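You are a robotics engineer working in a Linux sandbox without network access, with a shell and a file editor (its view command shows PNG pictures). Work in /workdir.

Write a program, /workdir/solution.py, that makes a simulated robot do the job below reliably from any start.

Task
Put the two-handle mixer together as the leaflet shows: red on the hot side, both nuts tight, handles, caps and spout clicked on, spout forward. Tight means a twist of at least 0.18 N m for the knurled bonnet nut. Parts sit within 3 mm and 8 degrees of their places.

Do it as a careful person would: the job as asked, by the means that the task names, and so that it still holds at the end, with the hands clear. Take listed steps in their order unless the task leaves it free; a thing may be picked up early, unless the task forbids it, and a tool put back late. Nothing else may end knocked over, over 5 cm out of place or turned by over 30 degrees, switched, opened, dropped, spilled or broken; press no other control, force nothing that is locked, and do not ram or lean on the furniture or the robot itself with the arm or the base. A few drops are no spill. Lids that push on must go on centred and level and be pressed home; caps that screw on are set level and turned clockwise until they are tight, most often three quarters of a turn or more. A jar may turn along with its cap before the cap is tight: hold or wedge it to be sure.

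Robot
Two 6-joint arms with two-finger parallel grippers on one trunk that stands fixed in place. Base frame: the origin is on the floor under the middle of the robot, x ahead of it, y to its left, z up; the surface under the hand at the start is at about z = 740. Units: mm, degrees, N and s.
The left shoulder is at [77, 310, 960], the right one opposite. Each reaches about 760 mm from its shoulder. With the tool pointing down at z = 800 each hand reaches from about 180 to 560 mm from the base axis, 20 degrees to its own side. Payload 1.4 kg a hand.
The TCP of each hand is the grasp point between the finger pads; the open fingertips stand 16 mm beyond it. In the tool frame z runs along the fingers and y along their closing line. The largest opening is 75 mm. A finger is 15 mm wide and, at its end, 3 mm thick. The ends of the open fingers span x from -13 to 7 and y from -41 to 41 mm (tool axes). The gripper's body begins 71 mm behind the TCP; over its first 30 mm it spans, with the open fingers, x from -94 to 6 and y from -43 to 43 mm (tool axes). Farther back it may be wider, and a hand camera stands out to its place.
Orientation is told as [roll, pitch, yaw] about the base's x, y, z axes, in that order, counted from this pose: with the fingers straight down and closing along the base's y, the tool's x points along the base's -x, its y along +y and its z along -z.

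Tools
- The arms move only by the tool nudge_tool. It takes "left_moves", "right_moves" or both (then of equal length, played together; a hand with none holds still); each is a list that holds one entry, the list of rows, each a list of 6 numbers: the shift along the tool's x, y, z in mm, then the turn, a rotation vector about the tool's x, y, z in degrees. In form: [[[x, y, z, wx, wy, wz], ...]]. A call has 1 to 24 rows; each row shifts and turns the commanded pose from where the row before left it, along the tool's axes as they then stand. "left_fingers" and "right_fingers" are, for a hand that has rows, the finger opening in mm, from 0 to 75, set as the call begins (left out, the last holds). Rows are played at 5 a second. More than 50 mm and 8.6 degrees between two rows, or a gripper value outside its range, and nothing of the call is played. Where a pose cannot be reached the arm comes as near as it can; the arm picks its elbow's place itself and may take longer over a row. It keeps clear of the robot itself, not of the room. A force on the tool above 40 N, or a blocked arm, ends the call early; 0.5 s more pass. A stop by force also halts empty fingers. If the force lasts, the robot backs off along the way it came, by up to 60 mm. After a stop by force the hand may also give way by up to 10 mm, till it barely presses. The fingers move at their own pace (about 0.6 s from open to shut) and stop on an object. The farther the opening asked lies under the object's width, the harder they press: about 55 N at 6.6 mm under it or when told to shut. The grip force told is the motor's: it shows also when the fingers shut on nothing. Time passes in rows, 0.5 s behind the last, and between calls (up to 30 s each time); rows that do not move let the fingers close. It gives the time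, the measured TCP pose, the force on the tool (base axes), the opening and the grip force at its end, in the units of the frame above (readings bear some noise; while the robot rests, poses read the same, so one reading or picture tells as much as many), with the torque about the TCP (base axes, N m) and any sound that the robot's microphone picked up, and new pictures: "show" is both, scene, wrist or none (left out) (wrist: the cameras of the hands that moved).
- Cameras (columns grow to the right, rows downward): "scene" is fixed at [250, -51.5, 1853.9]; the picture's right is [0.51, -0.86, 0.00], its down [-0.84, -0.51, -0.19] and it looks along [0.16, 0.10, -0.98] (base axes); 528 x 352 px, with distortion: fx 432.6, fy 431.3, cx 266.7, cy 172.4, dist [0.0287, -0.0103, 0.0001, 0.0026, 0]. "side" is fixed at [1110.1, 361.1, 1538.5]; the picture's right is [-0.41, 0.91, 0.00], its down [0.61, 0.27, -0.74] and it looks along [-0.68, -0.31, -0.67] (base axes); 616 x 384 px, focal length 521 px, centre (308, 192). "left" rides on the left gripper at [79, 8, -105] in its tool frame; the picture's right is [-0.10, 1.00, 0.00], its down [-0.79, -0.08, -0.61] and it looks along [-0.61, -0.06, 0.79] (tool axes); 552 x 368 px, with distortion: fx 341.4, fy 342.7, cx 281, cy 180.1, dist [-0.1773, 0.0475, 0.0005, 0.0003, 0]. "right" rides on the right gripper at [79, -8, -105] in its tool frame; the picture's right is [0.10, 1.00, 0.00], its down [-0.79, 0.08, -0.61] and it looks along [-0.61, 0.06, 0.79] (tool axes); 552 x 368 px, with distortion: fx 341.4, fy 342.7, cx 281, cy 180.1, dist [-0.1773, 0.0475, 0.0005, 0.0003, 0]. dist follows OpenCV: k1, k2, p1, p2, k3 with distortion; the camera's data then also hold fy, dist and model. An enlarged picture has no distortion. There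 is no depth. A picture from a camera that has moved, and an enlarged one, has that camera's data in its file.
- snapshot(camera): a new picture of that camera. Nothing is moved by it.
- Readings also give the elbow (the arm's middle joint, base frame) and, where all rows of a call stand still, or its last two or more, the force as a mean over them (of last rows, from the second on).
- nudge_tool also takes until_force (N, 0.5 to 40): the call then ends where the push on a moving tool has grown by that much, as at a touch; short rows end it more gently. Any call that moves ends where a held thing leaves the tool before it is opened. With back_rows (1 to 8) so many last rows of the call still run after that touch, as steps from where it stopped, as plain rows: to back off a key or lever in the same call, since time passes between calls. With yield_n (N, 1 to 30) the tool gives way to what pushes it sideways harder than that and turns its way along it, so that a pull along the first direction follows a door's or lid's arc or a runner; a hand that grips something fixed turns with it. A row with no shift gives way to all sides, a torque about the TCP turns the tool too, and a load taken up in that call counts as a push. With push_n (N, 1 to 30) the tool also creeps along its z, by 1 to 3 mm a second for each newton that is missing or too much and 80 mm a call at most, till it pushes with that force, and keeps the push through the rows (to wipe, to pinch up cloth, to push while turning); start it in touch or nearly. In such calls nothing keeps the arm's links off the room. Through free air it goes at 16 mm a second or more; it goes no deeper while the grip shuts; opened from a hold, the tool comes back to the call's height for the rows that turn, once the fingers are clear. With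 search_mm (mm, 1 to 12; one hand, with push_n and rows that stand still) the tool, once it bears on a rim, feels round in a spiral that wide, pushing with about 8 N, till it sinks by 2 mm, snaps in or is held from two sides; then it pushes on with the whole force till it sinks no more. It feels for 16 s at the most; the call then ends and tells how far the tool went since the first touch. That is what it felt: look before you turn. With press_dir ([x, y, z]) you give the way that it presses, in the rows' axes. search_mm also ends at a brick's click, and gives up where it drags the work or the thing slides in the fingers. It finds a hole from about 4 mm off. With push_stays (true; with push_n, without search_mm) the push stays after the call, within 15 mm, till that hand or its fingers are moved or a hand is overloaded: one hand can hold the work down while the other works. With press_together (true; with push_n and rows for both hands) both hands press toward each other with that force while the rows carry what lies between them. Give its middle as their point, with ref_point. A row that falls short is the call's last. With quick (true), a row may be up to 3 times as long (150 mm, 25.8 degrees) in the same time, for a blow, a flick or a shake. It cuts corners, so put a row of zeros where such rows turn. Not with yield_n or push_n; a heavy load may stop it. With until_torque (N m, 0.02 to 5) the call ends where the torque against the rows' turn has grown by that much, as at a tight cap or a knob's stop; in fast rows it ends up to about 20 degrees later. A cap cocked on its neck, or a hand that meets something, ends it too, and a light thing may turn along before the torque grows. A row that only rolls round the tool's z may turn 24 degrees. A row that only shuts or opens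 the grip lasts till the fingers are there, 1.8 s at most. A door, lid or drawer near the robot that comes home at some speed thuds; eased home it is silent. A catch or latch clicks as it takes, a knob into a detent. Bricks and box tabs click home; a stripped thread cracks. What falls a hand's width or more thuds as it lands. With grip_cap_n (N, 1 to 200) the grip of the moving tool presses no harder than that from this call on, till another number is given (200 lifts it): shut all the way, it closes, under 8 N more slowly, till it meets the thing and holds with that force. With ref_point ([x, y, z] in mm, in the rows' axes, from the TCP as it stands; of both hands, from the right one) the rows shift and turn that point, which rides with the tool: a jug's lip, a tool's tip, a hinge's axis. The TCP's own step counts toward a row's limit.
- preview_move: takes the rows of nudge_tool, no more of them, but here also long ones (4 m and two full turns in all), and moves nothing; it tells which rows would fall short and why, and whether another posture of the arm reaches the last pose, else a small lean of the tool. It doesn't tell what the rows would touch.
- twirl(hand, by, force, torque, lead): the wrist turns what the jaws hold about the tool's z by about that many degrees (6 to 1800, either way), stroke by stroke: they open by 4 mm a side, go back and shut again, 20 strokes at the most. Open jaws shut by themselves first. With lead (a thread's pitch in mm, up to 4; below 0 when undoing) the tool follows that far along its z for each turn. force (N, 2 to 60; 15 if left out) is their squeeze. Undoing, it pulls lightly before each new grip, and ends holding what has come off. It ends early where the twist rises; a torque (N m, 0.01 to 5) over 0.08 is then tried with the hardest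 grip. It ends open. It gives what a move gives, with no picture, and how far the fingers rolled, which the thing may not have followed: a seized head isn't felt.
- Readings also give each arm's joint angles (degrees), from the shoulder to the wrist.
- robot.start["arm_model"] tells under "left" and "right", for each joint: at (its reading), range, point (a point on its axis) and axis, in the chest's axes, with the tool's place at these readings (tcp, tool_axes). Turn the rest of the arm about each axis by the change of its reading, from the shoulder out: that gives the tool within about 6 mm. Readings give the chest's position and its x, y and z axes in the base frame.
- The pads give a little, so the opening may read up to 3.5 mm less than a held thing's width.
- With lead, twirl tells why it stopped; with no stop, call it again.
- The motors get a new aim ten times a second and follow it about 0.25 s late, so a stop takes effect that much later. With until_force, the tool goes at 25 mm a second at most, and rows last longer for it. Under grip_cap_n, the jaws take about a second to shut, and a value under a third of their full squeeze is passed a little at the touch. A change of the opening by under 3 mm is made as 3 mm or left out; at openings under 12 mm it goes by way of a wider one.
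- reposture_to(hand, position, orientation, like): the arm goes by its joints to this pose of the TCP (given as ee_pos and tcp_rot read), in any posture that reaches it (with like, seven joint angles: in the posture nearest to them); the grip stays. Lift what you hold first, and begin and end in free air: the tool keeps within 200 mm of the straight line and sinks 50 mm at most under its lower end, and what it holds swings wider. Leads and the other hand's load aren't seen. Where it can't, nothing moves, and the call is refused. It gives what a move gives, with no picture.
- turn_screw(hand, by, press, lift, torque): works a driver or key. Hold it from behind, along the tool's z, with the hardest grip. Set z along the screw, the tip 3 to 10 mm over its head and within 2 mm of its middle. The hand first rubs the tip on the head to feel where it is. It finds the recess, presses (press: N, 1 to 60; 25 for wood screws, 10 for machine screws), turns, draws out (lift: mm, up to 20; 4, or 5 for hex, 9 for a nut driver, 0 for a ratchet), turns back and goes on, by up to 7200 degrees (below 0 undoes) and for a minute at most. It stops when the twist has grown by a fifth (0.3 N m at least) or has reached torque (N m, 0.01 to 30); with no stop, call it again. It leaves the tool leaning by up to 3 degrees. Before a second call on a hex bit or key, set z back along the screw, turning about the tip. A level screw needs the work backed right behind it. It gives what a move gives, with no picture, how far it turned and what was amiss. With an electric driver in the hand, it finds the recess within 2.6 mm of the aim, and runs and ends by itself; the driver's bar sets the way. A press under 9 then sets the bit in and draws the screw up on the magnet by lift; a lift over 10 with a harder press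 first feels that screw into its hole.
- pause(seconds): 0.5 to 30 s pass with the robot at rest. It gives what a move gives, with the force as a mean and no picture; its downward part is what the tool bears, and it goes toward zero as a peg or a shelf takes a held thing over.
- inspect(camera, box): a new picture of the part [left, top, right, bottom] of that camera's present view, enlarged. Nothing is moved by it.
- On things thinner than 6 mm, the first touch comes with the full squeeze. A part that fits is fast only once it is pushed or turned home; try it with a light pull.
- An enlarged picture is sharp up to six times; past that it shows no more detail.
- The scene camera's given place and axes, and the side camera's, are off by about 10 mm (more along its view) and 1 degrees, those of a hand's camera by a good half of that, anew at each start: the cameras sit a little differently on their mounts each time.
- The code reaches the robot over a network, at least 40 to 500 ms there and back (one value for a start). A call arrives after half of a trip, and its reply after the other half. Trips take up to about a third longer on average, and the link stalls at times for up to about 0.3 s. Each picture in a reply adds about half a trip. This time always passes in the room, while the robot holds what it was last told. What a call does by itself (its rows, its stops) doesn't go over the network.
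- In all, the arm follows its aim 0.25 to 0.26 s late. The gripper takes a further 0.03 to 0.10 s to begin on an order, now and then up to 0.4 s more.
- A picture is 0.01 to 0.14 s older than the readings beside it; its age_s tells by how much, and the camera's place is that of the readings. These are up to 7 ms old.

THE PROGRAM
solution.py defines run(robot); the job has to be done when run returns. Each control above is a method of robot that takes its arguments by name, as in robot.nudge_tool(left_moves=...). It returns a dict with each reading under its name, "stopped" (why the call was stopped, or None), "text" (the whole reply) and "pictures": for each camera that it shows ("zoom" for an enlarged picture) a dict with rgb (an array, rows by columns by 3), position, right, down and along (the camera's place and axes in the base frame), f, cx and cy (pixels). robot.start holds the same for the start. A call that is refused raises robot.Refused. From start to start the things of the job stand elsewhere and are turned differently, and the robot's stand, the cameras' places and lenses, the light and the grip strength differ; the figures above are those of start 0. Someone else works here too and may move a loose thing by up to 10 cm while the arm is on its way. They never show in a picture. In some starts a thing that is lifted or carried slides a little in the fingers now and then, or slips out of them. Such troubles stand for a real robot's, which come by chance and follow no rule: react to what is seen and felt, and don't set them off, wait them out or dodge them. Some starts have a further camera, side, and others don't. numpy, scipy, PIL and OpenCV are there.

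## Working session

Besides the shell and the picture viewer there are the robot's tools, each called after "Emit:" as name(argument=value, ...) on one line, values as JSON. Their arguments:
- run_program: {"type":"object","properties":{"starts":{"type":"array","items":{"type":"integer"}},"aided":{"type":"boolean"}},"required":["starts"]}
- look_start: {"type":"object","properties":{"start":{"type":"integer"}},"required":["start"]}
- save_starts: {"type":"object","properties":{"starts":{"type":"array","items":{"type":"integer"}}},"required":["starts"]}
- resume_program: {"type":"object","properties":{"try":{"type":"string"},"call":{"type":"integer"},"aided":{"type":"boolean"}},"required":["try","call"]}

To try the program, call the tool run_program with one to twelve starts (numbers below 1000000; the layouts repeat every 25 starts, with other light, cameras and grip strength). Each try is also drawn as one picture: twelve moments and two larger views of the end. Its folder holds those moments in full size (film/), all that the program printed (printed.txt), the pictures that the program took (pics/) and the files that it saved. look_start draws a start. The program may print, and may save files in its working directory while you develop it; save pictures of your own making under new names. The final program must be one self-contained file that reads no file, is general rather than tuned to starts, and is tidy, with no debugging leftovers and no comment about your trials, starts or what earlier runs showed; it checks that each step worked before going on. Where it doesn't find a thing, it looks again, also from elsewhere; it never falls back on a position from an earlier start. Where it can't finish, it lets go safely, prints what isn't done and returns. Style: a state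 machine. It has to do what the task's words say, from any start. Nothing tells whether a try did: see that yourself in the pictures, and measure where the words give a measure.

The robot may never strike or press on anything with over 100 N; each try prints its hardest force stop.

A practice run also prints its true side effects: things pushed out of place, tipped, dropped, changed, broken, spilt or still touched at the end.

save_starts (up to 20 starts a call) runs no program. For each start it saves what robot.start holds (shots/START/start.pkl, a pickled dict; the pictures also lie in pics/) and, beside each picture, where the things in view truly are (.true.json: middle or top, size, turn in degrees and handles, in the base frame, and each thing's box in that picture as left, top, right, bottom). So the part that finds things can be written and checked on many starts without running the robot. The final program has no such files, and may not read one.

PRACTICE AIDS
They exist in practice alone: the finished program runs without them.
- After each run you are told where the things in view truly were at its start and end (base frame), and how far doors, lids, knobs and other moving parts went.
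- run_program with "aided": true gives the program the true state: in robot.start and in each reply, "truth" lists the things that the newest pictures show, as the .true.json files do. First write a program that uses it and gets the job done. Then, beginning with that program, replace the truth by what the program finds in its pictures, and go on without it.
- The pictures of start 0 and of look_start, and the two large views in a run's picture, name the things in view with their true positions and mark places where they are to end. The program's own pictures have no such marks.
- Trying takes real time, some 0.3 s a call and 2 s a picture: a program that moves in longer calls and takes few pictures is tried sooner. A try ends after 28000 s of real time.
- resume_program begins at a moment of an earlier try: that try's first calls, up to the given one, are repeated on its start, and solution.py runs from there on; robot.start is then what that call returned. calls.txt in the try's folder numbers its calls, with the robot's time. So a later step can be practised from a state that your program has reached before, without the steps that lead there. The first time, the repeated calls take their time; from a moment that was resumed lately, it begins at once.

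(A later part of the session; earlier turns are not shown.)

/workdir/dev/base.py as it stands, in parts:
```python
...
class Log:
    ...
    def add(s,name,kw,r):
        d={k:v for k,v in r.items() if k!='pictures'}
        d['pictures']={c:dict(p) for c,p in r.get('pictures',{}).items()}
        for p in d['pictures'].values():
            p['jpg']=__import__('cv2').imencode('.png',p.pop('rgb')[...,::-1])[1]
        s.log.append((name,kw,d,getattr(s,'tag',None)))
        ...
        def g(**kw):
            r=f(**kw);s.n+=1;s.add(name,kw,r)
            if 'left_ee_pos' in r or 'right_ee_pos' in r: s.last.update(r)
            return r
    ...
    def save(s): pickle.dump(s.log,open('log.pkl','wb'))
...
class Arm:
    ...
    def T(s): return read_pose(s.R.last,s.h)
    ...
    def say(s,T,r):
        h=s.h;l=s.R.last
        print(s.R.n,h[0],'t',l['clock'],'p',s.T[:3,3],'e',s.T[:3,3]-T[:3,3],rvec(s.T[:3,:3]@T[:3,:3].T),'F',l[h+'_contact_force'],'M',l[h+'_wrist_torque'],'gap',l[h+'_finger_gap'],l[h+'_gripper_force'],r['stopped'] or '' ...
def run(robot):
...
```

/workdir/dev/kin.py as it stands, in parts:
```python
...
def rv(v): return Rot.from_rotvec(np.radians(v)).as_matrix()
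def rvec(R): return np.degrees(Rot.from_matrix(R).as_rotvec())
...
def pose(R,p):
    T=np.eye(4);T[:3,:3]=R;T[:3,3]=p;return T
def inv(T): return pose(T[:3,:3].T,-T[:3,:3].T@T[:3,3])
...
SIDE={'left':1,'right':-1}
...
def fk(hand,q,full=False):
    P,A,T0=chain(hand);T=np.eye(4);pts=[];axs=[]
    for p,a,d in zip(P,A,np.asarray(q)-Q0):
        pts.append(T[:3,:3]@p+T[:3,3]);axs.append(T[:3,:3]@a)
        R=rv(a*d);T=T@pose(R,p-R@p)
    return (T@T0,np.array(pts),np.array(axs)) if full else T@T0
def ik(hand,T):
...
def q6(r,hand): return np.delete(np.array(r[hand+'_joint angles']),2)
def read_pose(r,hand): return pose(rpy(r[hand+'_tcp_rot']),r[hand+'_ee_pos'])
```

Emit:
run_program(starts=[0], aided=true)

```text
start 0: the program ran to its end; ended at 32 s after 27 calls; force stops 0; side effects: none; picture: runs/007_start0/film.png
truly, at the start (base frame, mm): faucet body middle [537.0, -52.0, 783.0], turned -128.0 degrees; rubber seat middle [442.0, 146.0, 749.0], turned -10.0 degrees; hot cartridge middle [600.0, 230.0, 775.0], turned -90.0 degrees; cover bell middle [525.0, 290.0, 768.0], turned -90.0 degrees; rubber seat middle [445.0, -380.0, 749.0], turned -90.0 degrees; cold cartridge middle [600.0, -315.0, 775.0], turned -90.0 degrees; cover bell middle [525.0, -260.0, 768.0], turned -90.0 degrees; drain lift rod middle [600.0, 160.0, 794.0], turned -90.0 degrees; knurled bonnet nut middle [441.0, 205.0, 752.0], turned 18.0 degrees; red banded handle middle [529.0, 220.0, 759.0], turned 28.0 degrees; hot index cap middle [459.0, 366.0, 748.0], turned 37.0 degrees; knurled bonnet nut middle [383.0, -313.0, 748.0], turned 151.0 degrees; blue banded handle middle [525.0, -340.0, 759.0], turned -90.0 degrees; cold index cap middle [465.0, -280.0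, 752.0], turned 140.0 degrees; faucet spout middle [564.0, -385.0, 801.0], turned -90.0 degrees; faucet fittings tray middle [525.0, -320.0, 754.0], turned -90.0 degrees
truly, at the end (base frame, mm): faucet body middle [537.0, -52.0, 783.0], turned -128.0 degrees; rubber seat middle [442.0, 146.0, 749.0], turned -10.0 degrees; hot cartridge middle [600.0, 230.0, 775.0], turned -90.0 degrees; cover bell middle [525.0, 290.0, 768.0], turned -90.0 degrees; rubber seat middle [445.0, -380.0, 749.0], turned -90.0 degrees; cold cartridge middle [600.0, -315.0, 775.0], turned -90.0 degrees; cover bell middle [525.0, -260.0, 768.0], turned -90.0 degrees; drain lift rod middle [600.0, 160.0, 794.0], turned -90.0 degrees; knurled bonnet nut middle [441.0, 205.0, 752.0], turned 18.0 degrees; red banded handle middle [529.0, 220.0, 759.0], turned 28.0 degrees; hot index cap middle [459.0, 366.0, 748.0], turned 37.0 degrees; knurled bonnet nut middle [383.0, -313.0, 748.0], turned 151.0 degrees; blue banded handle middle [525.0, -340.0, 759.0], turned -90.0 degrees; cold index cap middle [465.0, -280.0, 752.0], turned 140.0 degrees; faucet spout middle [564.0, -385.0, 801.0], turned -90.0 degrees; faucet fittings tray middle [525.0, -320.0, 754.0], turned -90.0 degrees
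1 l t 3.9 p [480.2 -17.3 918.6] e [0.25 0.28 3.56] [-0.72 -0.33  0.35] F [-3.6, 2.8, -2.1] M [-0.02, -0.02, 0.01] gap 75.1 0.1  
4 l t 6.6 p [504.3   7.8 885.4] e [-2.41 -0.03 -2.78] [0.37 0.44 0.42] F [1.4, -0.7, -0.5] M [0.02, 0.01, 0.01] gap 75.1 0.1  
6 l t 9.0 p [558.9  44.3 876.1] e [-1.4  -2.24  2.91] [-0.19 -0.49 -0.57] F [-4.4, 1.7, 0.3] M [-0.02, 0.01, -0.03] gap 75.1 0.1  
8 l t 11.5 p [530.2 222.1 863.2] e [ 1.01  0.1  -5.37] [ 0.21  0.5  -0.19] F [7.5, -2.4, -0.5] M [0.03, 0.13, 0.02] gap 75.1 0.0  
10 l t 13.3 p [487.6 173.5 866.6] e [ 1.83  1.48 -5.18] [-0.14  0.73  0.5 ] F [2.7, -0.3, -1.0] M [0.0, 0.01, 0.03] gap 75.1 0.1  
12 l t 15.5 p [460.3 281.  863.3] e [-2.32 -1.   -4.08] [0.08 0.1  0.06] F [2.5, 0.1, -1.8] M [-0.01, -0.06, 0.05] gap 75.1 0.1  
14 l t 17.4 p [482.1 212.9 856.1] e [-1.18  0.9  -1.03] [-0.08 -0.3   0.14] F [-1.8, 1.4, -0.1] M [-0.02, -0.02, -0.04] gap 75.1 0.0  
16 l t 19.8 p [527.2 210.6 860.6] e [-2.05 -1.4   1.18] [ 0.  -1.9  0.1] F [-12.3, 1.3, -1.8] M [0.01, -0.11, 0.06] gap 75.1 0.0  
18 l t 22.1 p [430.6 195.2 835.9] e [ 5.06 -1.8   3.04] [-0.51 -1.6  -0.21] F [3.3, -1.3, 0.9] M [-0.01, 0.03, -0.05] gap 75.1 0.1  
20 l t 23.9 p [423.7 138.2 827.9] e [-2.84  0.2  -1.96] [-0.52 -1.3  -0.21] F [-2.8, 1.8, 0.0] M [0.0, -0.01, -0.01] gap 75.1 0.1  
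22 l t 26.5 p [424.3 357.7 815.6] e [-0.91 -0.3  -2.35] [-0.07 -1.6   0.33] F [0.8, -1.4, 1.7] M [0.02, 0.03, 0.1] gap 75.1 0.1  
24 r t 29.3 p [ 479.5 -378.5  911.8] e [-3.43 -1.5  -1.48] [0.09 0.2  0.05] F [-2.1, -0.4, -0.3] M [0.05, 0.03, 0.0] gap 75.1 0.0  
26 r t 32.1 p [ 504.9 -304.8  897.8] e [-1.38 -1.04  0.3 ] [ 0.07 -0.24  0.39] F [-3.1, -0.8, -0.2] M [0.01, -0.01, -0.01] gap 75.1 0.1
```

```bash
cd /workdir; cat > tmp/mz.py <<'E'
import sys
from PIL import Image, ImageDraw
out=sys.argv[1]; cols=int(sys.argv[2]); sc=float(sys.argv[3]); fs=sys.argv[4:]
ims=[]
for f in fs:
    im=Image.open(f).convert('RGB').rotate(180)
    if sc!=1: im=im.resize((int(im.size[0]*sc),int(im.size[1]*sc)),Image.LANCZOS)
    ImageDraw.Draw(im).text((3,3),'/'.join(f.split('/')[-3::2]),fill=(255,0,255)); ims.append(im)
W=max(i.size[0] for i in ims);H=max(i.size[1] for i in ims)
M=Image.new('RGB',(W*cols,H*((len(ims)+cols-1)//cols)))
for j,im in enumerate(ims): M.paste(im,((j%cols)*W,(j//cols)*H))
M.save(out)
E
python3 tmp/mz.py tmp/a.png 3 1 runs/007_start0/pics/*zoom.png
```

```text
(no output)
```

View /workdir/tmp/a.png

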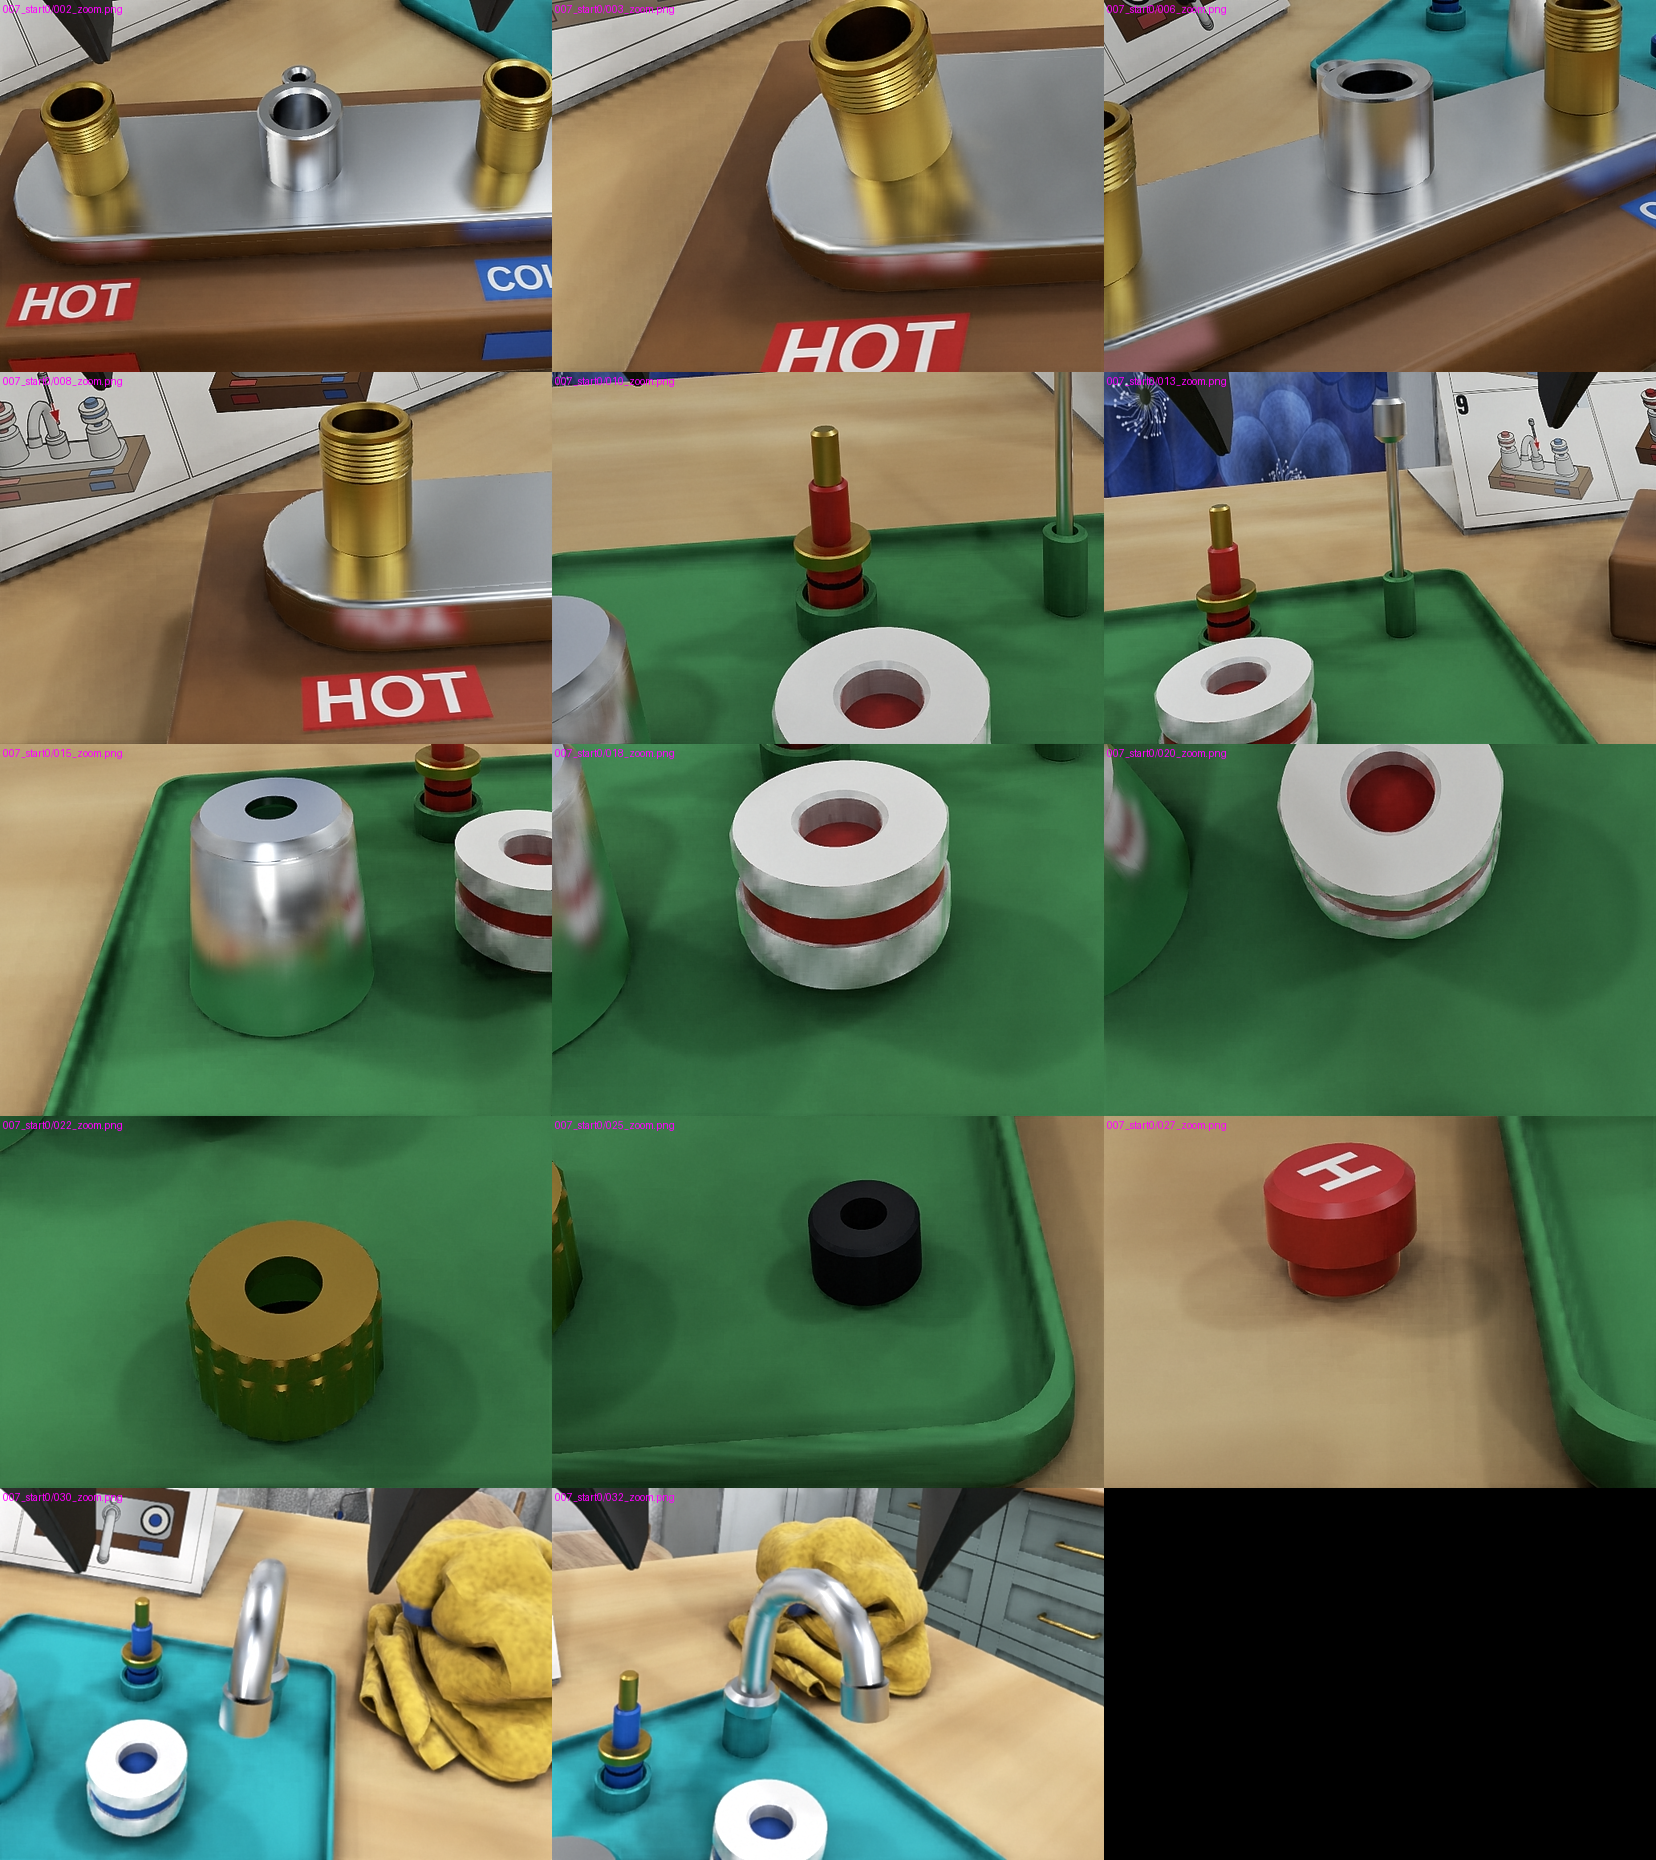

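```bash
cd /workdir; cat > dev/vis0.py <<'E'
"""Dev-time measuring: bundle adjustment of wrist pictures over SIFT tracks."""
import sys,pickle,cv2,numpy as np
sys.path.insert(0,'/workdir/dev')
from kin import *
np.set_printoptions(precision=2,suppress=True,linewidth=170)
def load(run):
    L=pickle.load(open(f'/workdir/runs/{run}/log.pkl','rb'));out=[];last={}
    for i,(n,kw,d,t) in enumerate(L):
        last.update({k:v for k,v in d.items() if k!='pictures'})
        for c,p in d['pictures'].items():
            p=dict(p);p['rgb']=cv2.imdecode(p['jpg'],1)[...,::-1].copy();p['cam']=kw['camera'] if c=='zoom' else c;p['zoom']=c=='zoom';p['call']=i;p['read']=dict(last);p['tag']=t
            R=np.c_[p['right'],p['down'],p['along']];U,_,V=np.linalg.svd(R);p['T']=pose(U@V,p['position']);out.append(p)
    return out
def K(p): return np.array([[p['f'],0,p['cx']],[0,p.get('fy',p['f']),p['cy']],[0,0,1.]])
def norm(p,uv): return cv2.undistortPointsIter(np.asarray(uv,float).reshape(-1,1,2),K(p),np.array(p.get('dist',[0]*5),float),None,None,(3,30,1e-9)).reshape(-1,2)
def proj(p,T,P):
    X=(np.atleast_2d(P)-T[:3,3])@T[:3,:3];x=X[:,:2]/X[:,2:];k=p.get('dist',[0]*5);r=(x*x).sum(1,keepdims=True)
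    a,b=x[:,:1],x[:,1:]
    x=x*(1+k[0]*r+k[1]*r*r)+np.c_[2*k[2]*a*b+k[3]*(r+2*a*a),k[2]*(r+2*b*b)+2*k[3]*a*b]
    return x*[p['f'],p.get('fy',p['f'])]+[p['cx'],p['cy']]
def on_plane(p,T,uv,z):
    d=np.c_[norm(p,uv),np.ones(len(np.atleast_2d(uv)))]@T[:3,:3].T
    return T[:3,3]+d*((z-T[2,3])/d[:,2:])
E
cat > tmp/t.py <<'E'
import sys;sys.path.insert(0,'dev')
from vis0 import *
P=load('003_start0')
B=pose(rv([0,0,-128]),[537,-52,740])
p=[p for p in P if p['zoom']][4]
for z in [776]:
    s=4;g=np.mgrid[70:-70:-1/s,-140:140:1/s];W=np.c_[g[1].ravel(),g[0].ravel(),np.full(g[0].size,z-740.)]@B[:3,:3].T+B[:3,3]
    uv=proj(p,p['T'],W).reshape(*g[0].shape,2).astype(np.float32)
    im=cv2.remap(p['rgb'],uv[...,0],uv[...,1],cv2.INTER_CUBIC)
    for x in range(-140,141,20): cv2.line(im,((x+140)*s,0),((x+140)*s,8),(255,255,255));cv2.putText(im,str(x),((x+140)*s,20),0,.4,(255,255,255))
    cv2.imwrite('tmp/a.png',im[...,::-1])
q=[p for p in P if p['cam']=='scene'][0]
print(on_plane(q,q['T'],[[317,82],[455,160]],740))
E
python3 tmp/t.py
```

```text
Traceback (most recent call last):
  File "/workdir/tmp/t.py", line 3, in <module>
    P=load('003_start0')
  File "/workdir/dev/vis0.py", line 7, in load
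    L=pickle.load(open(f'/workdir/runs/{run}/log.pkl','rb'));out=[];last={}
                  ~~~~^^^^^^^^^^^^^^^^^^^^^^^^^^^^^^^^^^^^^
FileNotFoundError: [Errno 2] No such file or directory: '/workdir/runs/003_start0/log.pkl'
```

View /workdir/tmp/a.png

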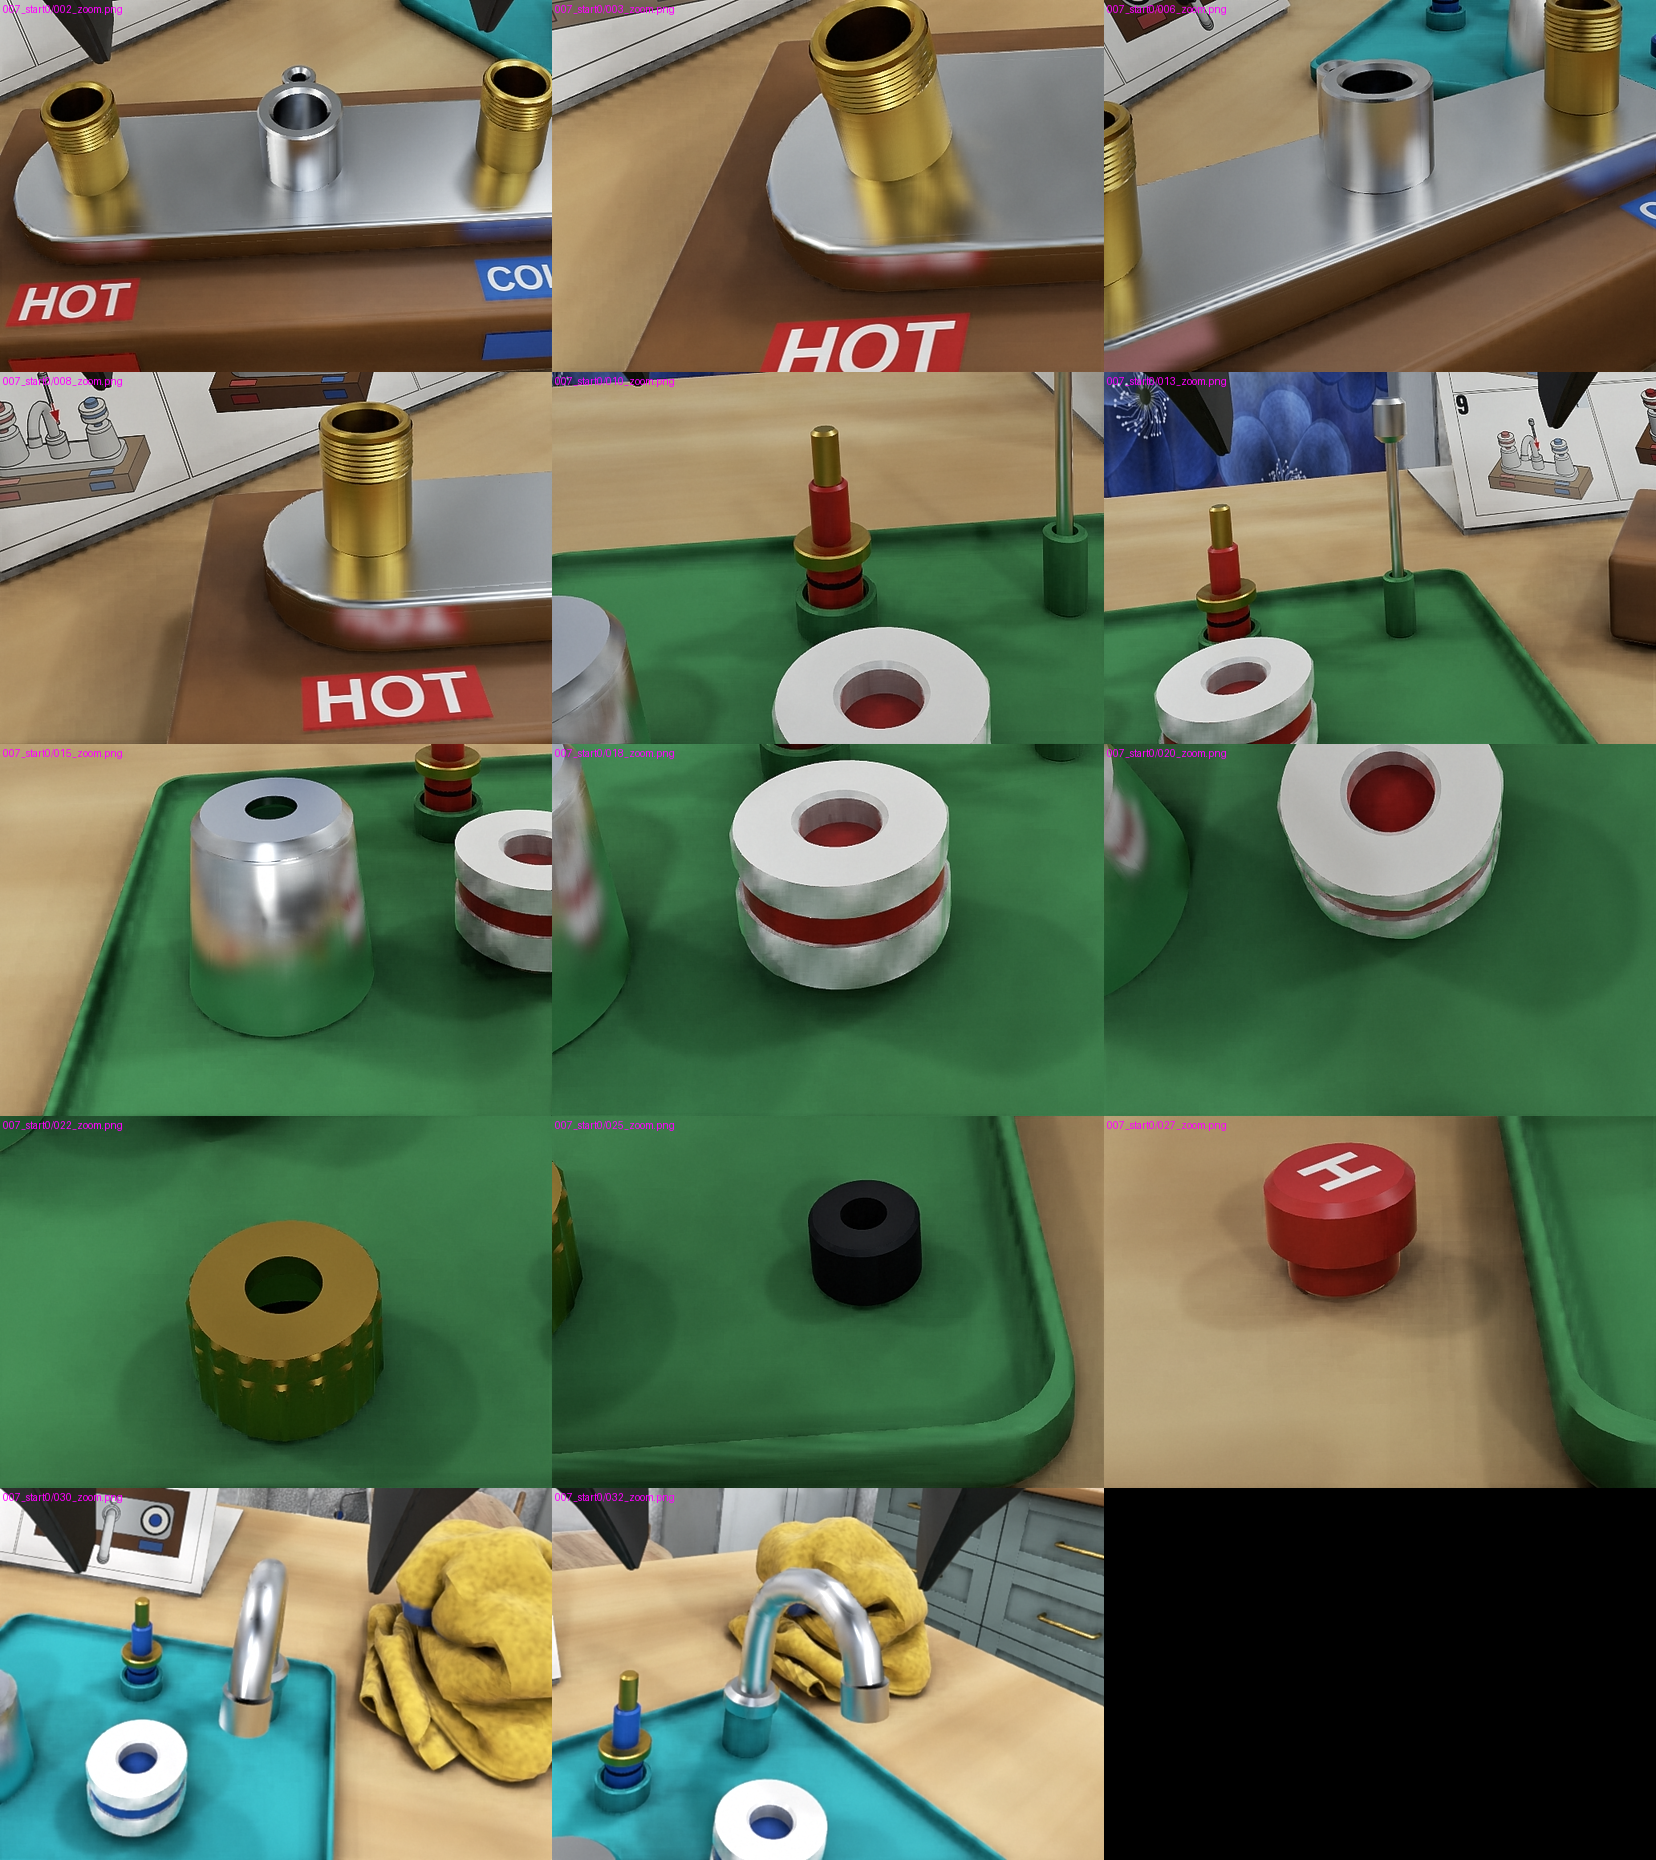

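```bash
cd /workdir; rm -f tmp/a.png; cat > dev/ba.py <<'E'
import sys;sys.path.insert(0,'/workdir/dev')
from vis0 import *
import scipy.sparse as sp, scipy.sparse.linalg as spl
def skew(v):
    S=np.zeros(v.shape[:-1]+(3,3));S[...,0,1]=-v[...,2];S[...,0,2]=v[...,1];S[...,1,2]=-v[...,0];return S-np.swapaxes(S,-1,-2)
def ba(P):
    sift=cv2.SIFT_create(3000,contrastThreshold=.025);F=[]
    masks={}
    for h in ['left','right']:
        st=np.array([p['rgb'].max(2) for p in P if p['cam']==h])
        if len(st): masks[h]=255-cv2.dilate(((np.percentile(st,90,axis=0)<110)*255).astype(np.uint8),np.ones((9,9)))
    for p in P:
        g=cv2.resize(cv2.cvtColor(p['rgb'],cv2.COLOR_RGB2GRAY),None,fx=2,fy=2,interpolation=cv2.INTER_CUBIC)
        k,d=sift.detectAndCompute(g,cv2.resize(masks[p['cam']],None,fx=2,fy=2,interpolation=0))
        uv=(np.array([a.pt for a in k])-.25+.5)/2-.5+OFF;d=np.sqrt(d/d.sum(1,keepdims=True));F.append((norm(p,uv),d))
    par={}
    def find(a):
        while par.setdefault(a,a)!=a: par[a]=par[par[a]];a=par[a]
        return a
    for i in range(len(P)):
        for j in range(i):
            if np.linalg.norm(rvec(P[i]['T'][:3,:3].T@P[j]['T'][:3,:3]))>50: continue
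            S=F[i][1]@F[j][1].T;b=S.argmax(1);ok=S.argmax(0)[b]==np.arange(len(b));t=np.partition(S,-2,axis=1)[:,-2:]
            ok&=np.sqrt(2-2*t[:,1]+1e-6)<.75*np.sqrt(2-2*t[:,0]+1e-6);a=np.nonzero(ok)[0];b=b[ok]
            if len(a)<20: continue
            E,m=cv2.findEssentialMat(F[i][0][a],F[j][0][b],np.eye(3),cv2.RANSAC,.999,.7/341)
            if m is None or m.sum()<15: continue
            for x,y in zip(a[m.ravel()>0],b[m.ravel()>0]): par[find((i,x))]=find((j,y))
    tr={}
    for a in list(par): tr.setdefault(find(a),[]).append(a)
    tr=[t for t in tr.values() if len(t)>=3 and len({i for i,_ in t})==len(t)]
    ci=np.array([i for t in tr for i,_ in t]);pi=np.array([n for n,t in enumerate(tr) for _ in t]);ob=np.array([F[i][0][k] for t in tr for i,k in t])
    T=np.array([p['T'] for p in P]);T0=T.copy()
    d=np.einsum('nij,nj->ni',T[ci,:3,:3],np.c_[ob,np.ones(len(ob))]);d/=np.linalg.norm(d,axis=1,keepdims=True)
    A=np.eye(3)-d[:,:,None]*d[:,None];H=np.zeros((len(tr),3,3));g=np.zeros((len(tr),3));np.add.at(H,pi,A);np.add.at(g,pi,np.einsum('nij,nj->ni',A,T[ci,:3,3]))
    m=np.zeros((len(tr),3));np.add.at(m,pi,T[ci,:3,3]+d*400);m/=np.bincount(pi)[:,None]
    X=np.linalg.solve(H+.01*np.eye(3),(g+.01*m)[...,None])[...,0]
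    n=len(P)
    for it,sg in enumerate([30,20,10,10,5,5,3,2,2,1,1,1,.7,.5,.5,.5,.5,.5,.5,.5]):
        Xc=np.einsum('nji,nj->ni',T[ci,:3,:3],X[pi]-T[ci,:3,3]);z=np.maximum(Xc[:,2:],20);r=(ob-Xc[:,:2]/z)*341
        w=1/(1+(r*r).sum(1)/sg**2)*(Xc[:,2]>30)
        D=np.zeros((len(ob),2,3));D[:,0,0]=D[:,1,1]=1/z[:,0];D[:,:,2]=-Xc[:,:2]/z**2;D*=341
        Jx=D@np.swapaxes(T[ci,:3,:3],1,2);Jc=np.concatenate([-Jx,Jx@skew(X[pi]-T[ci,:3,3])*np.pi/180],2)
        J=np.concatenate([Jc,Jx],2)*w[:,None,None]**.5/sg;cols=np.c_[ci[:,None]*6+np.arange(6),6*n+pi[:,None]*3+np.arange(3)]
        J=sp.csr_matrix((J.ravel(),(np.repeat(np.arange(2*len(ob)),9),np.repeat(cols[:,None],2,1).ravel())),shape=(2*len(ob),6*n+3*len(tr)))
        pw=np.r_[np.tile([1/100]*3+[1/16]*3,n),np.full(3*len(tr),1e-5)]
        e=np.r_[np.concatenate([np.r_[a[:3,3]-b[:3,3],rvec(a[:3,:3]@b[:3,:3].T)] for a,b in zip(T0,T)]),np.zeros(3*len(tr))]
        dx=spl.spsolve((J.T@J+sp.diags(pw)).tocsc(),J.T@(r*w[:,None]**.5/sg).ravel()+pw*e)
        for i in range(n): T[i,:3,3]+=dx[6*i:6*i+3];T[i,:3,:3]=rv(dx[6*i+3:6*i+6])@T[i,:3,:3]
        X+=dx[6*n:].reshape(-1,3)
    e=np.linalg.norm(r,axis=1);print('tracks',len(tr),'median',np.median(e),'inl',(e<1).mean(),np.bincount(ci[e<1],minlength=n))
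    return T,np.bincount(ci[e<1],minlength=n),X
OFF=0.0
if __name__=='__main__':
    P=[p for r in sys.argv[2:] for p in load(r) if p['cam'] in SIDE and not p['zoom'] and p['read'][p['cam']+'_finger_gap']>74]
    T,n,X=ba(P)
    for p,t,k in zip(P,T,n): p['Tb']=t;p['n']=k;p.pop('jpg')
    pickle.dump((P,X),open(f'/workdir/tmp/{sys.argv[1]}.pkl','wb'))
    for p in P[::3]: print(p['cam'],p['n'],q6(p['read'],p['cam']),p['Tb'][:3,3]-p['T'][:3,3],rvec(p['Tb'][:3,:3]@p['T'][:3,:3].T))
E
time python3 dev/ba.py ba0 005_start0 007_start0;  time python3 dev/ba.py ba12 005_start12 | head -12
```

```text
tracks 5086 median 0.21050260711471497 inl 0.8939319708846585 [187 267 205 274 385 323 361 471 484 479 525 582 409 464 524 400 590 459 526 645 450 523 415 569 551 530 274 319 300 305 462 375 514 226 562 464 406 411 319 381 201 433
 387 321 277 170 329 163 198 200 166 207 187 267 556 207 434 677 554 644 614   7 490 362 358 149  71]
right 187 [-36.3   4.4 101.4  73.7  90.7 -36.2] [-10.29   4.16  -4.  ] [0.65 0.84 3.12]
left 274 [ 28.7  29.6  94.3  25.9  74.7 -32.2] [-3.28  4.28  1.  ] [1.79 1.83 0.95]
left 361 [40.7 47.3 57.6 54.1 93.6 -5.8] [-3.9   5.61 -0.32] [2.12 0.59 1.14]
left 479 [31.5 34.7 85.4 27.4 83.9 -5.6] [-3.58  2.    0.68] [1.71 1.51 0.91]
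left 409 [33.2 40.9 70.6 47.4 83.4 -0.9] [-3.36  1.97  1.98] [2.26 1.1  1.07]
left 400 [38.1 57.3 42.8 62.8 90.8  9.9] [-3.25  3.48 -0.07] [2.38 0.66 1.12]
left 526 [37.1 38.9 71.9 45.1 97.  15.9] [-1.82  3.24 -0.58] [1.86 0.67 1.06]
left 523 [ 59.5  26.8  99.9  25.3 123.   42.8] [ 2.69 11.16 -6.9 ] [ 1.6  -0.52  0.62]
left 551 [ 47.2  36.2  80.7  36.  114.6  44.9] [-0.57  5.52 -4.81] [ 1.69 -0.05  0.63]
right 319 [ 34.1  36.5  71.2  54.5 101.5  49.5] [-4.49 -9.97 -2.94] [-2.92 -0.05  2.59]
right 462 [ 38.4  18.2 104.2  28.4 104.4  28.2] [ 0.5  -7.12 -0.51] [-4.07 -0.57  2.14]
right 226 [23.1 51.1 45.8 70.5 86.7 12.5] [-0.72 -7.92 -0.58] [-2.32 -0.46  3.07]
right 406 [33.  15.2 95.2 49.  96.3 17. ] [ 0.43 -4.38 -0.45] [-3.27 -0.56  2.7 ]
right 381 [ 19.8  19.9  95.8  40.6  79.6 -10.1] [ 1.44 -2.18  0.44] [-3.1  -1.29  2.54]
right 387 [  9.2  14.1 114.5  19.8  66.8 -30.1] [1.88 1.33 2.51] [-3.4  -1.92  1.79]
right 170 [ 23.6  41.5  64.8  61.2  83.5 -36. ] [6.29 1.45 3.6 ] [-2.56 -1.07  2.89]
right 198 [ 19.9  45.5  47.3  79.1  77.7 -44.6] [4.92 2.87 1.61] [-2.17 -1.41  2.94]
left 207 [-30.3   6.1  87.4  85.8  90.5 -30.2] [11.6  -5.7   3.54] [0.09 0.97 0.82]
left 556 [36.9 50.6 46.4 60.3 89.4 -0.6] [-4.34  3.17 -0.06] [2.1  0.9  1.17]
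left 677 [ 11.5  24.2 111.9   0.   98.1   7.9] [ 4.05 -4.6   0.74] [-0.06  1.32  0.6 ]
left 614 [ 13.5  20.7 113.7  11.   97.7  11.2] [ 4.44 -1.12  1.91] [0.42 1.12 1.02]
left 362 [ 27.   20.9 119.   11.5 103.1  23.5] [4.02 3.22 0.75] [1.14 0.65 1.  ]
right 71 [  7.3  24.5  97.6  33.  122.5  49.6] [-20.58  -5.02   3.33] [-1.93  2.79  1.67]
Still running in the background as job /tmp/bash_jobs.1000/94c29b51c1c8 (pid 1425)./workdir/dev/ba.py:24: RuntimeWarning: invalid value encountered in sqrt
  ok&=np.sqrt(2-2*t[:,1]+1e-6)<.75*np.sqrt(2-2*t[:,0]+1e-6);a=np.nonzero(ok)[0];b=b[ok]

real	9m38.830s
user	10m42.512s
sys	0m31.528s
```

```bash
cd /workdir; kill -- -$(cat /tmp/bash_jobs.1000/94c29b51c1c8/pid); python3 - <<'E'
s=open('dev/ba.py').read()
s=s.replace("dx=spl.spsolve((J.T@J+sp.diags(pw)).tocsc(),J.T@(r*w[:,None]**.5/sg).ravel()+pw*e)",
"""H=(J.T@J+sp.diags(pw)).tocsr();g=J.T@(r*w[:,None]**.5/sg).ravel()+pw*e;k=6*n
        C=H[k:,k:].tobsr((3,3));C=sp.bsr_matrix((np.linalg.inv(C.data),C.indices,C.indptr)).tocsr();B=H[:k,k:];BC=B@C
        dc=np.linalg.solve((H[:k,:k]-BC@B.T).toarray(),g[:k]-BC@g[k:]);dx=np.r_[dc,C@(g[k:]-B.T@dc)]""")
s=s.replace("2-2*t[:,1]+1e-6","2.0001-2*t[:,1]").replace("SIFT_create(3000","SIFT_create(1500")
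open('dev/ba.py','w').write(s)
E
cat > dev/armfit.py <<'E'
import sys;sys.path.insert(0,'/workdir/dev')
from vis0 import *
from scipy.optimize import least_squares
P,X=pickle.load(open(f'/workdir/tmp/{sys.argv[1]}.pkl','rb'))
P=[p for p in P if p['n']>140]
def grav(h,q):
    T,pts,axs=fk(h,q,True)
    com=[(pts[1]+pts[2])/2,(pts[2]+pts[3])/2,pts[3],pts[4],T[:3,3]-100*T[:3,2]-40*T[:3,0]];m=[1.4,1.0,.45,.4,.7]
    return np.array([sum(axs[j]@np.cross(com[k]-pts[j],[0,0,-9.81*m[k]]) for k in range(max(j-1,0),5))/1000 for j in range(6)])
for p in P:
    h=p['cam'];p['Tr']=read_pose(p['read'],h);p['q']=ik(h,p['Tr'])[0];p['M']=inv(p['Tr'])@p['T'];p['g']=grav(h,p['q'])
def tw(v): return pose(rv(v[3:]),v[:3])
def model(x,p,mode):
    h=p['cam'];a=x[7:37] if h=='left' else x[37:]
    return tw(a[18:24]*('b' in mode))@fk(h,p['q']+a[:6]+a[6:12]*p['g']*('g' in mode))@p['M']@tw(a[12:18])
def res(x,mode,prior=True):
    G=tw(x[:6]);out=[]
    for p in P:
        Tb=p['Tb'].copy();Tb[:3,3]=(Tb[:3,3]-[500,0,800])*(1+x[6]/100);Tb=G@Tb;Tb[:3,3]+=[500,0,800]
        M=model(x,p,mode);out.append(np.r_[Tb[:3,3]-M[:3,3],3*rvec(Tb[:3,:3]@M[:3,:3].T)])
    if not prior: return np.array(out)
    s=np.r_[[3]*6,[1]*6,[6]*3,[.6]*3,[3]*3,[.5]*3,[1]*6]
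    return np.r_[np.ravel(out),x[7:]/np.r_[s,s]*.5]
for mode in ['','g','gb']:
    r=least_squares(res,np.zeros(67),args=(mode,),max_nfev=8);x=r.x;e=res(x,mode,False)
    print(mode,'gauge',x[:7],'rms',e.std(0)/[1,1,1,3,3,3])
    for a in (x[7:37],x[37:]): print('  dq',a[:6],'flex',a[6:12],'\n  mount',a[12:18],'base',a[18:24])
    if mode=='g':
        for p,a in list(zip(P,e))[::2]: print(p['cam'][0],p['q'],p['g'][1:5],a/[1,1,1,3,3,3])
E
time python3 dev/armfit.py ba0
```

```text
 gauge [ -5.13  -1.17 -14.07  -0.45   1.57   2.1    1.8 ] rms [1.47 0.81 0.85 0.13 0.27 0.12]
  dq [-0.22  1.26 -0.21  1.89  0.82  2.72] flex [-0.  0. -0.  0. -0.  0.] 
  mount [-2.14 -3.43 -0.92 -0.01  0.12  0.05] base [-0.  0. -0. -0. -0. -0.]
  dq [ 0.65  0.98  0.45  0.27  1.11 -4.73] flex [ 0.  0. -0. -0. -0. -0.] 
  mount [-6.47  0.91 -0.77  0.62  0.04 -0.06] base [0. 0. 0. 0. 0. 0.]
g gauge [ -7.08  -0.46 -11.33  -0.38   1.6    2.1    1.45] rms [1.41 0.78 0.79 0.12 0.24 0.11]
  dq [-0.13  0.21 -0.79  2.01  0.94  2.76] flex [ 0.    0.07  0.14  0.52  0.79 -0.06] 
  mount [-2.2  -2.66 -0.77 -0.12  0.1   0.02] base [-0.  0. -0. -0.  0.  0.]
  dq [ 0.8   0.07  0.    0.62  1.07 -4.56] flex [-0.    0.06  0.1  -0.    1.07  0.07] 
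  mount [-6.17  1.2  -0.1   0.54  0.02 -0.07] base [0. 0. 0. 0. 0. 0.]
r [-36.27   4.36 101.39  73.72  90.73 -36.18] [ 5.7   5.06 -0.01 -0.02] [ 0.14  0.44  0.3   0.27  0.   -0.23]
l [ 14.48  28.7   96.92  27.44  54.58 -48.33] [9.27 5.23 0.52 0.22] [-0.27  0.75 -0.14  0.05  0.11  0.15]
l [ 33.78  48.29  53.5   56.62  82.15 -18.1 ] [11.79  5.51  0.44  0.05] [ 0.59  0.44  0.32 -0.08 -0.04  0.09]
l [40.7  47.29 57.63 54.1  93.6  -5.82] [11.68  5.49  0.42 -0.03] [ 0.63  0.69  0.07 -0.14  0.03  0.12]
l [40.96 22.33 85.73 47.64 93.87 -1.4 ] [ 8.75  5.55  0.49 -0.03] [ 0.55  0.5  -0.72 -0.05  0.12  0.02]
l [39.67 47.79 60.65 47.31 96.5   2.44] [11.78  5.54  0.49 -0.05] [ 0.4  -0.34  0.16 -0.14  0.01 -0.08]
l [33.27 40.82 70.75 47.23 83.46 -0.87] [10.95  5.45  0.43  0.05] [-0.11 -0.78  0.16  0.   -0.02  0.  ]
l [35.41 27.89 85.6  39.94 86.99  5.04] [9.47 5.54 0.54 0.02] [-0.05 -0.31 -0.68  0.02  0.01  0.01]
l [ 53.92  12.42 118.88  12.79 114.85  24.02] [ 7.    5.19  0.69 -0.15] [-0.33  0.7  -0.84  0.07  0.18  0.03]
l [37.12 38.83 72.03 44.98 97.05 15.94] [10.8   5.52  0.49 -0.04] [ 0.44  0.43  0.36 -0.07  0.04  0.05]
l [ 50.19  37.91  62.58  66.08 109.36  37.78] [10.5   5.33  0.27 -0.13] [0.52 0.04 0.43 0.01 0.12 0.07]
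l [ 46.04  49.47  44.29  71.38 103.88  39.4 ] [11.69  5.29  0.3  -0.09] [-1.09 -0.97  0.77 -0.05  0.08 -0.16]
l [ 47.25  36.19  80.71  35.98 114.66  44.96] [10.45  5.48  0.54 -0.15] [-0.76 -0.67  0.13  0.01  0.07 -0.12]
r [32.46 35.42 64.41 68.49 98.35 51.8 ] [10.18  5.3   0.24 -0.04] [-0.53 -0.17 -0.13  0.17 -0.1  -0.09]
r [ 36.78  39.34  67.54  57.48 105.42  49.77] [10.72  5.38  0.32 -0.1 ] [ 0.25 -0.47 -0.34  0.11 -0.06 -0.11]
r [ 38.44  18.23 104.19  28.38 104.46  28.21] [ 8.02  5.39  0.58 -0.09] [-0.47  0.36 -0.26 -0.11  0.05  0.06]
r [ 35.4   17.91 114.83   9.47 101.4   19.96] [ 7.77  5.18  0.74 -0.06] [ 0.39 -0.73 -0.41 -0.19  0.12  0.  ]
r [ 41.98  23.45 104.85  20.9  114.88  26.69] [ 8.57  5.22  0.6  -0.15] [-0.28  0.02 -0.25 -0.23  0.11  0.1 ]
r [33.04 15.26 95.2  49.08 96.37 17.06] [ 7.67  5.45  0.41 -0.04] [-0.61  0.87 -0.05 -0.03  0.01  0.1 ]
r [21.71 35.38 77.51 45.36 82.6  -7.16] [10.32  5.45  0.44  0.05] [ 0.19  0.39 -0.11 -0.04 -0.13  0.09]
r [23.57 45.39 55.12 63.66 81.05 -9.7 ] [11.37  5.38  0.31  0.06] [ 1.06 -1.33  0.16  0.   -0.06 -0.13]
r [  9.24  14.14 114.49  19.82  66.79 -30.05] [7.28 5.22 0.62 0.14] [-0.04  0.92  0.14 -0.1  -0.02  0.13]
r [  7.91  24.    91.48  44.51  64.65 -41.21] [8.79 5.36 0.4  0.17] [-0.02  0.87  0.34 -0.05 -0.15  0.08]
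r [ 11.99  14.72 118.1   12.44  64.82 -38.24] [7.25 5.11 0.68 0.15] [ 0.08  0.69 -0.   -0.15 -0.01  0.08]
r [ 19.89  45.42  47.41  79.04  77.71 -44.61] [11.13  5.14  0.16  0.08] [-0.46  0.05 -0.36 -0.02 -0.24 -0.08]
r [-36.42   4.08 101.75  73.42  90.69 -36.33] [ 5.66  5.06 -0.01 -0.02] [ 0.58  1.56  0.99  0.17  0.06 -0.21]
r [-36.27   4.36 101.39  73.72  90.73 -36.18] [ 5.7   5.06 -0.01 -0.02] [ 0.14  0.44  0.3   0.27  0.   -0.23]
l [36.9  50.57 46.45 60.28 89.37 -0.55] [12.    5.5   0.46  0.  ] [ 0.64  0.42  0.26 -0.12 -0.02  0.12]
l [ 25.45  42.19  77.11  20.92  81.63 -10.15] [11.32  5.67  0.78  0.05] [ 0.34 -1.39  0.37 -0.05 -0.14 -0.17]
l [ 18.32  16.58 125.4  -10.96  96.5    5.97] [ 7.31  4.91  0.93 -0.03] [-1.21  1.24 -1.03  0.07  0.1   0.17]
l [ 13.52  20.71 113.74  11.01  97.78  11.27] [ 8.03  5.05  0.69 -0.05] [-0.89  1.54 -0.37  0.09  0.1   0.11]
l [ 26.96  20.89 119.04  11.39 103.12  23.52] [ 7.67  4.67  0.58 -0.08] [-1.31  1.31 -0.55  0.09  0.17  0.08]
r [-11.86  18.57 100.76  31.42  84.04 -10.33] [8.16 5.47 0.59 0.04] [-1.65 -1.96 -0.02  0.19 -0.04 -0.24]
gb gauge [-6.37 -2.53 -9.9  -0.34  1.55  1.82  1.43] rms [1.39 0.77 0.76 0.1  0.23 0.1 ]
  dq [ 0.09  0.39 -1.46  2.    0.93  2.73] flex [-0.    0.04  0.26  0.59  0.89 -0.06] 
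  mount [-1.61 -2.76 -0.57 -0.22  0.04 -0.01] base [0.03 1.45 0.97 0.16 0.09 0.04]
  dq [ 0.38  0.39 -0.34  0.65  0.89 -4.68] flex [-0.    0.03  0.15 -0.01  0.9   0.03] 
  mount [-6.7   2.06 -0.5   0.54  0.05 -0.02] base [-0.03 -1.45 -0.97 -0.16 -0.09 -0.04]
real	0m29.540s
user	0m31.706s
sys	0m0.088s
```

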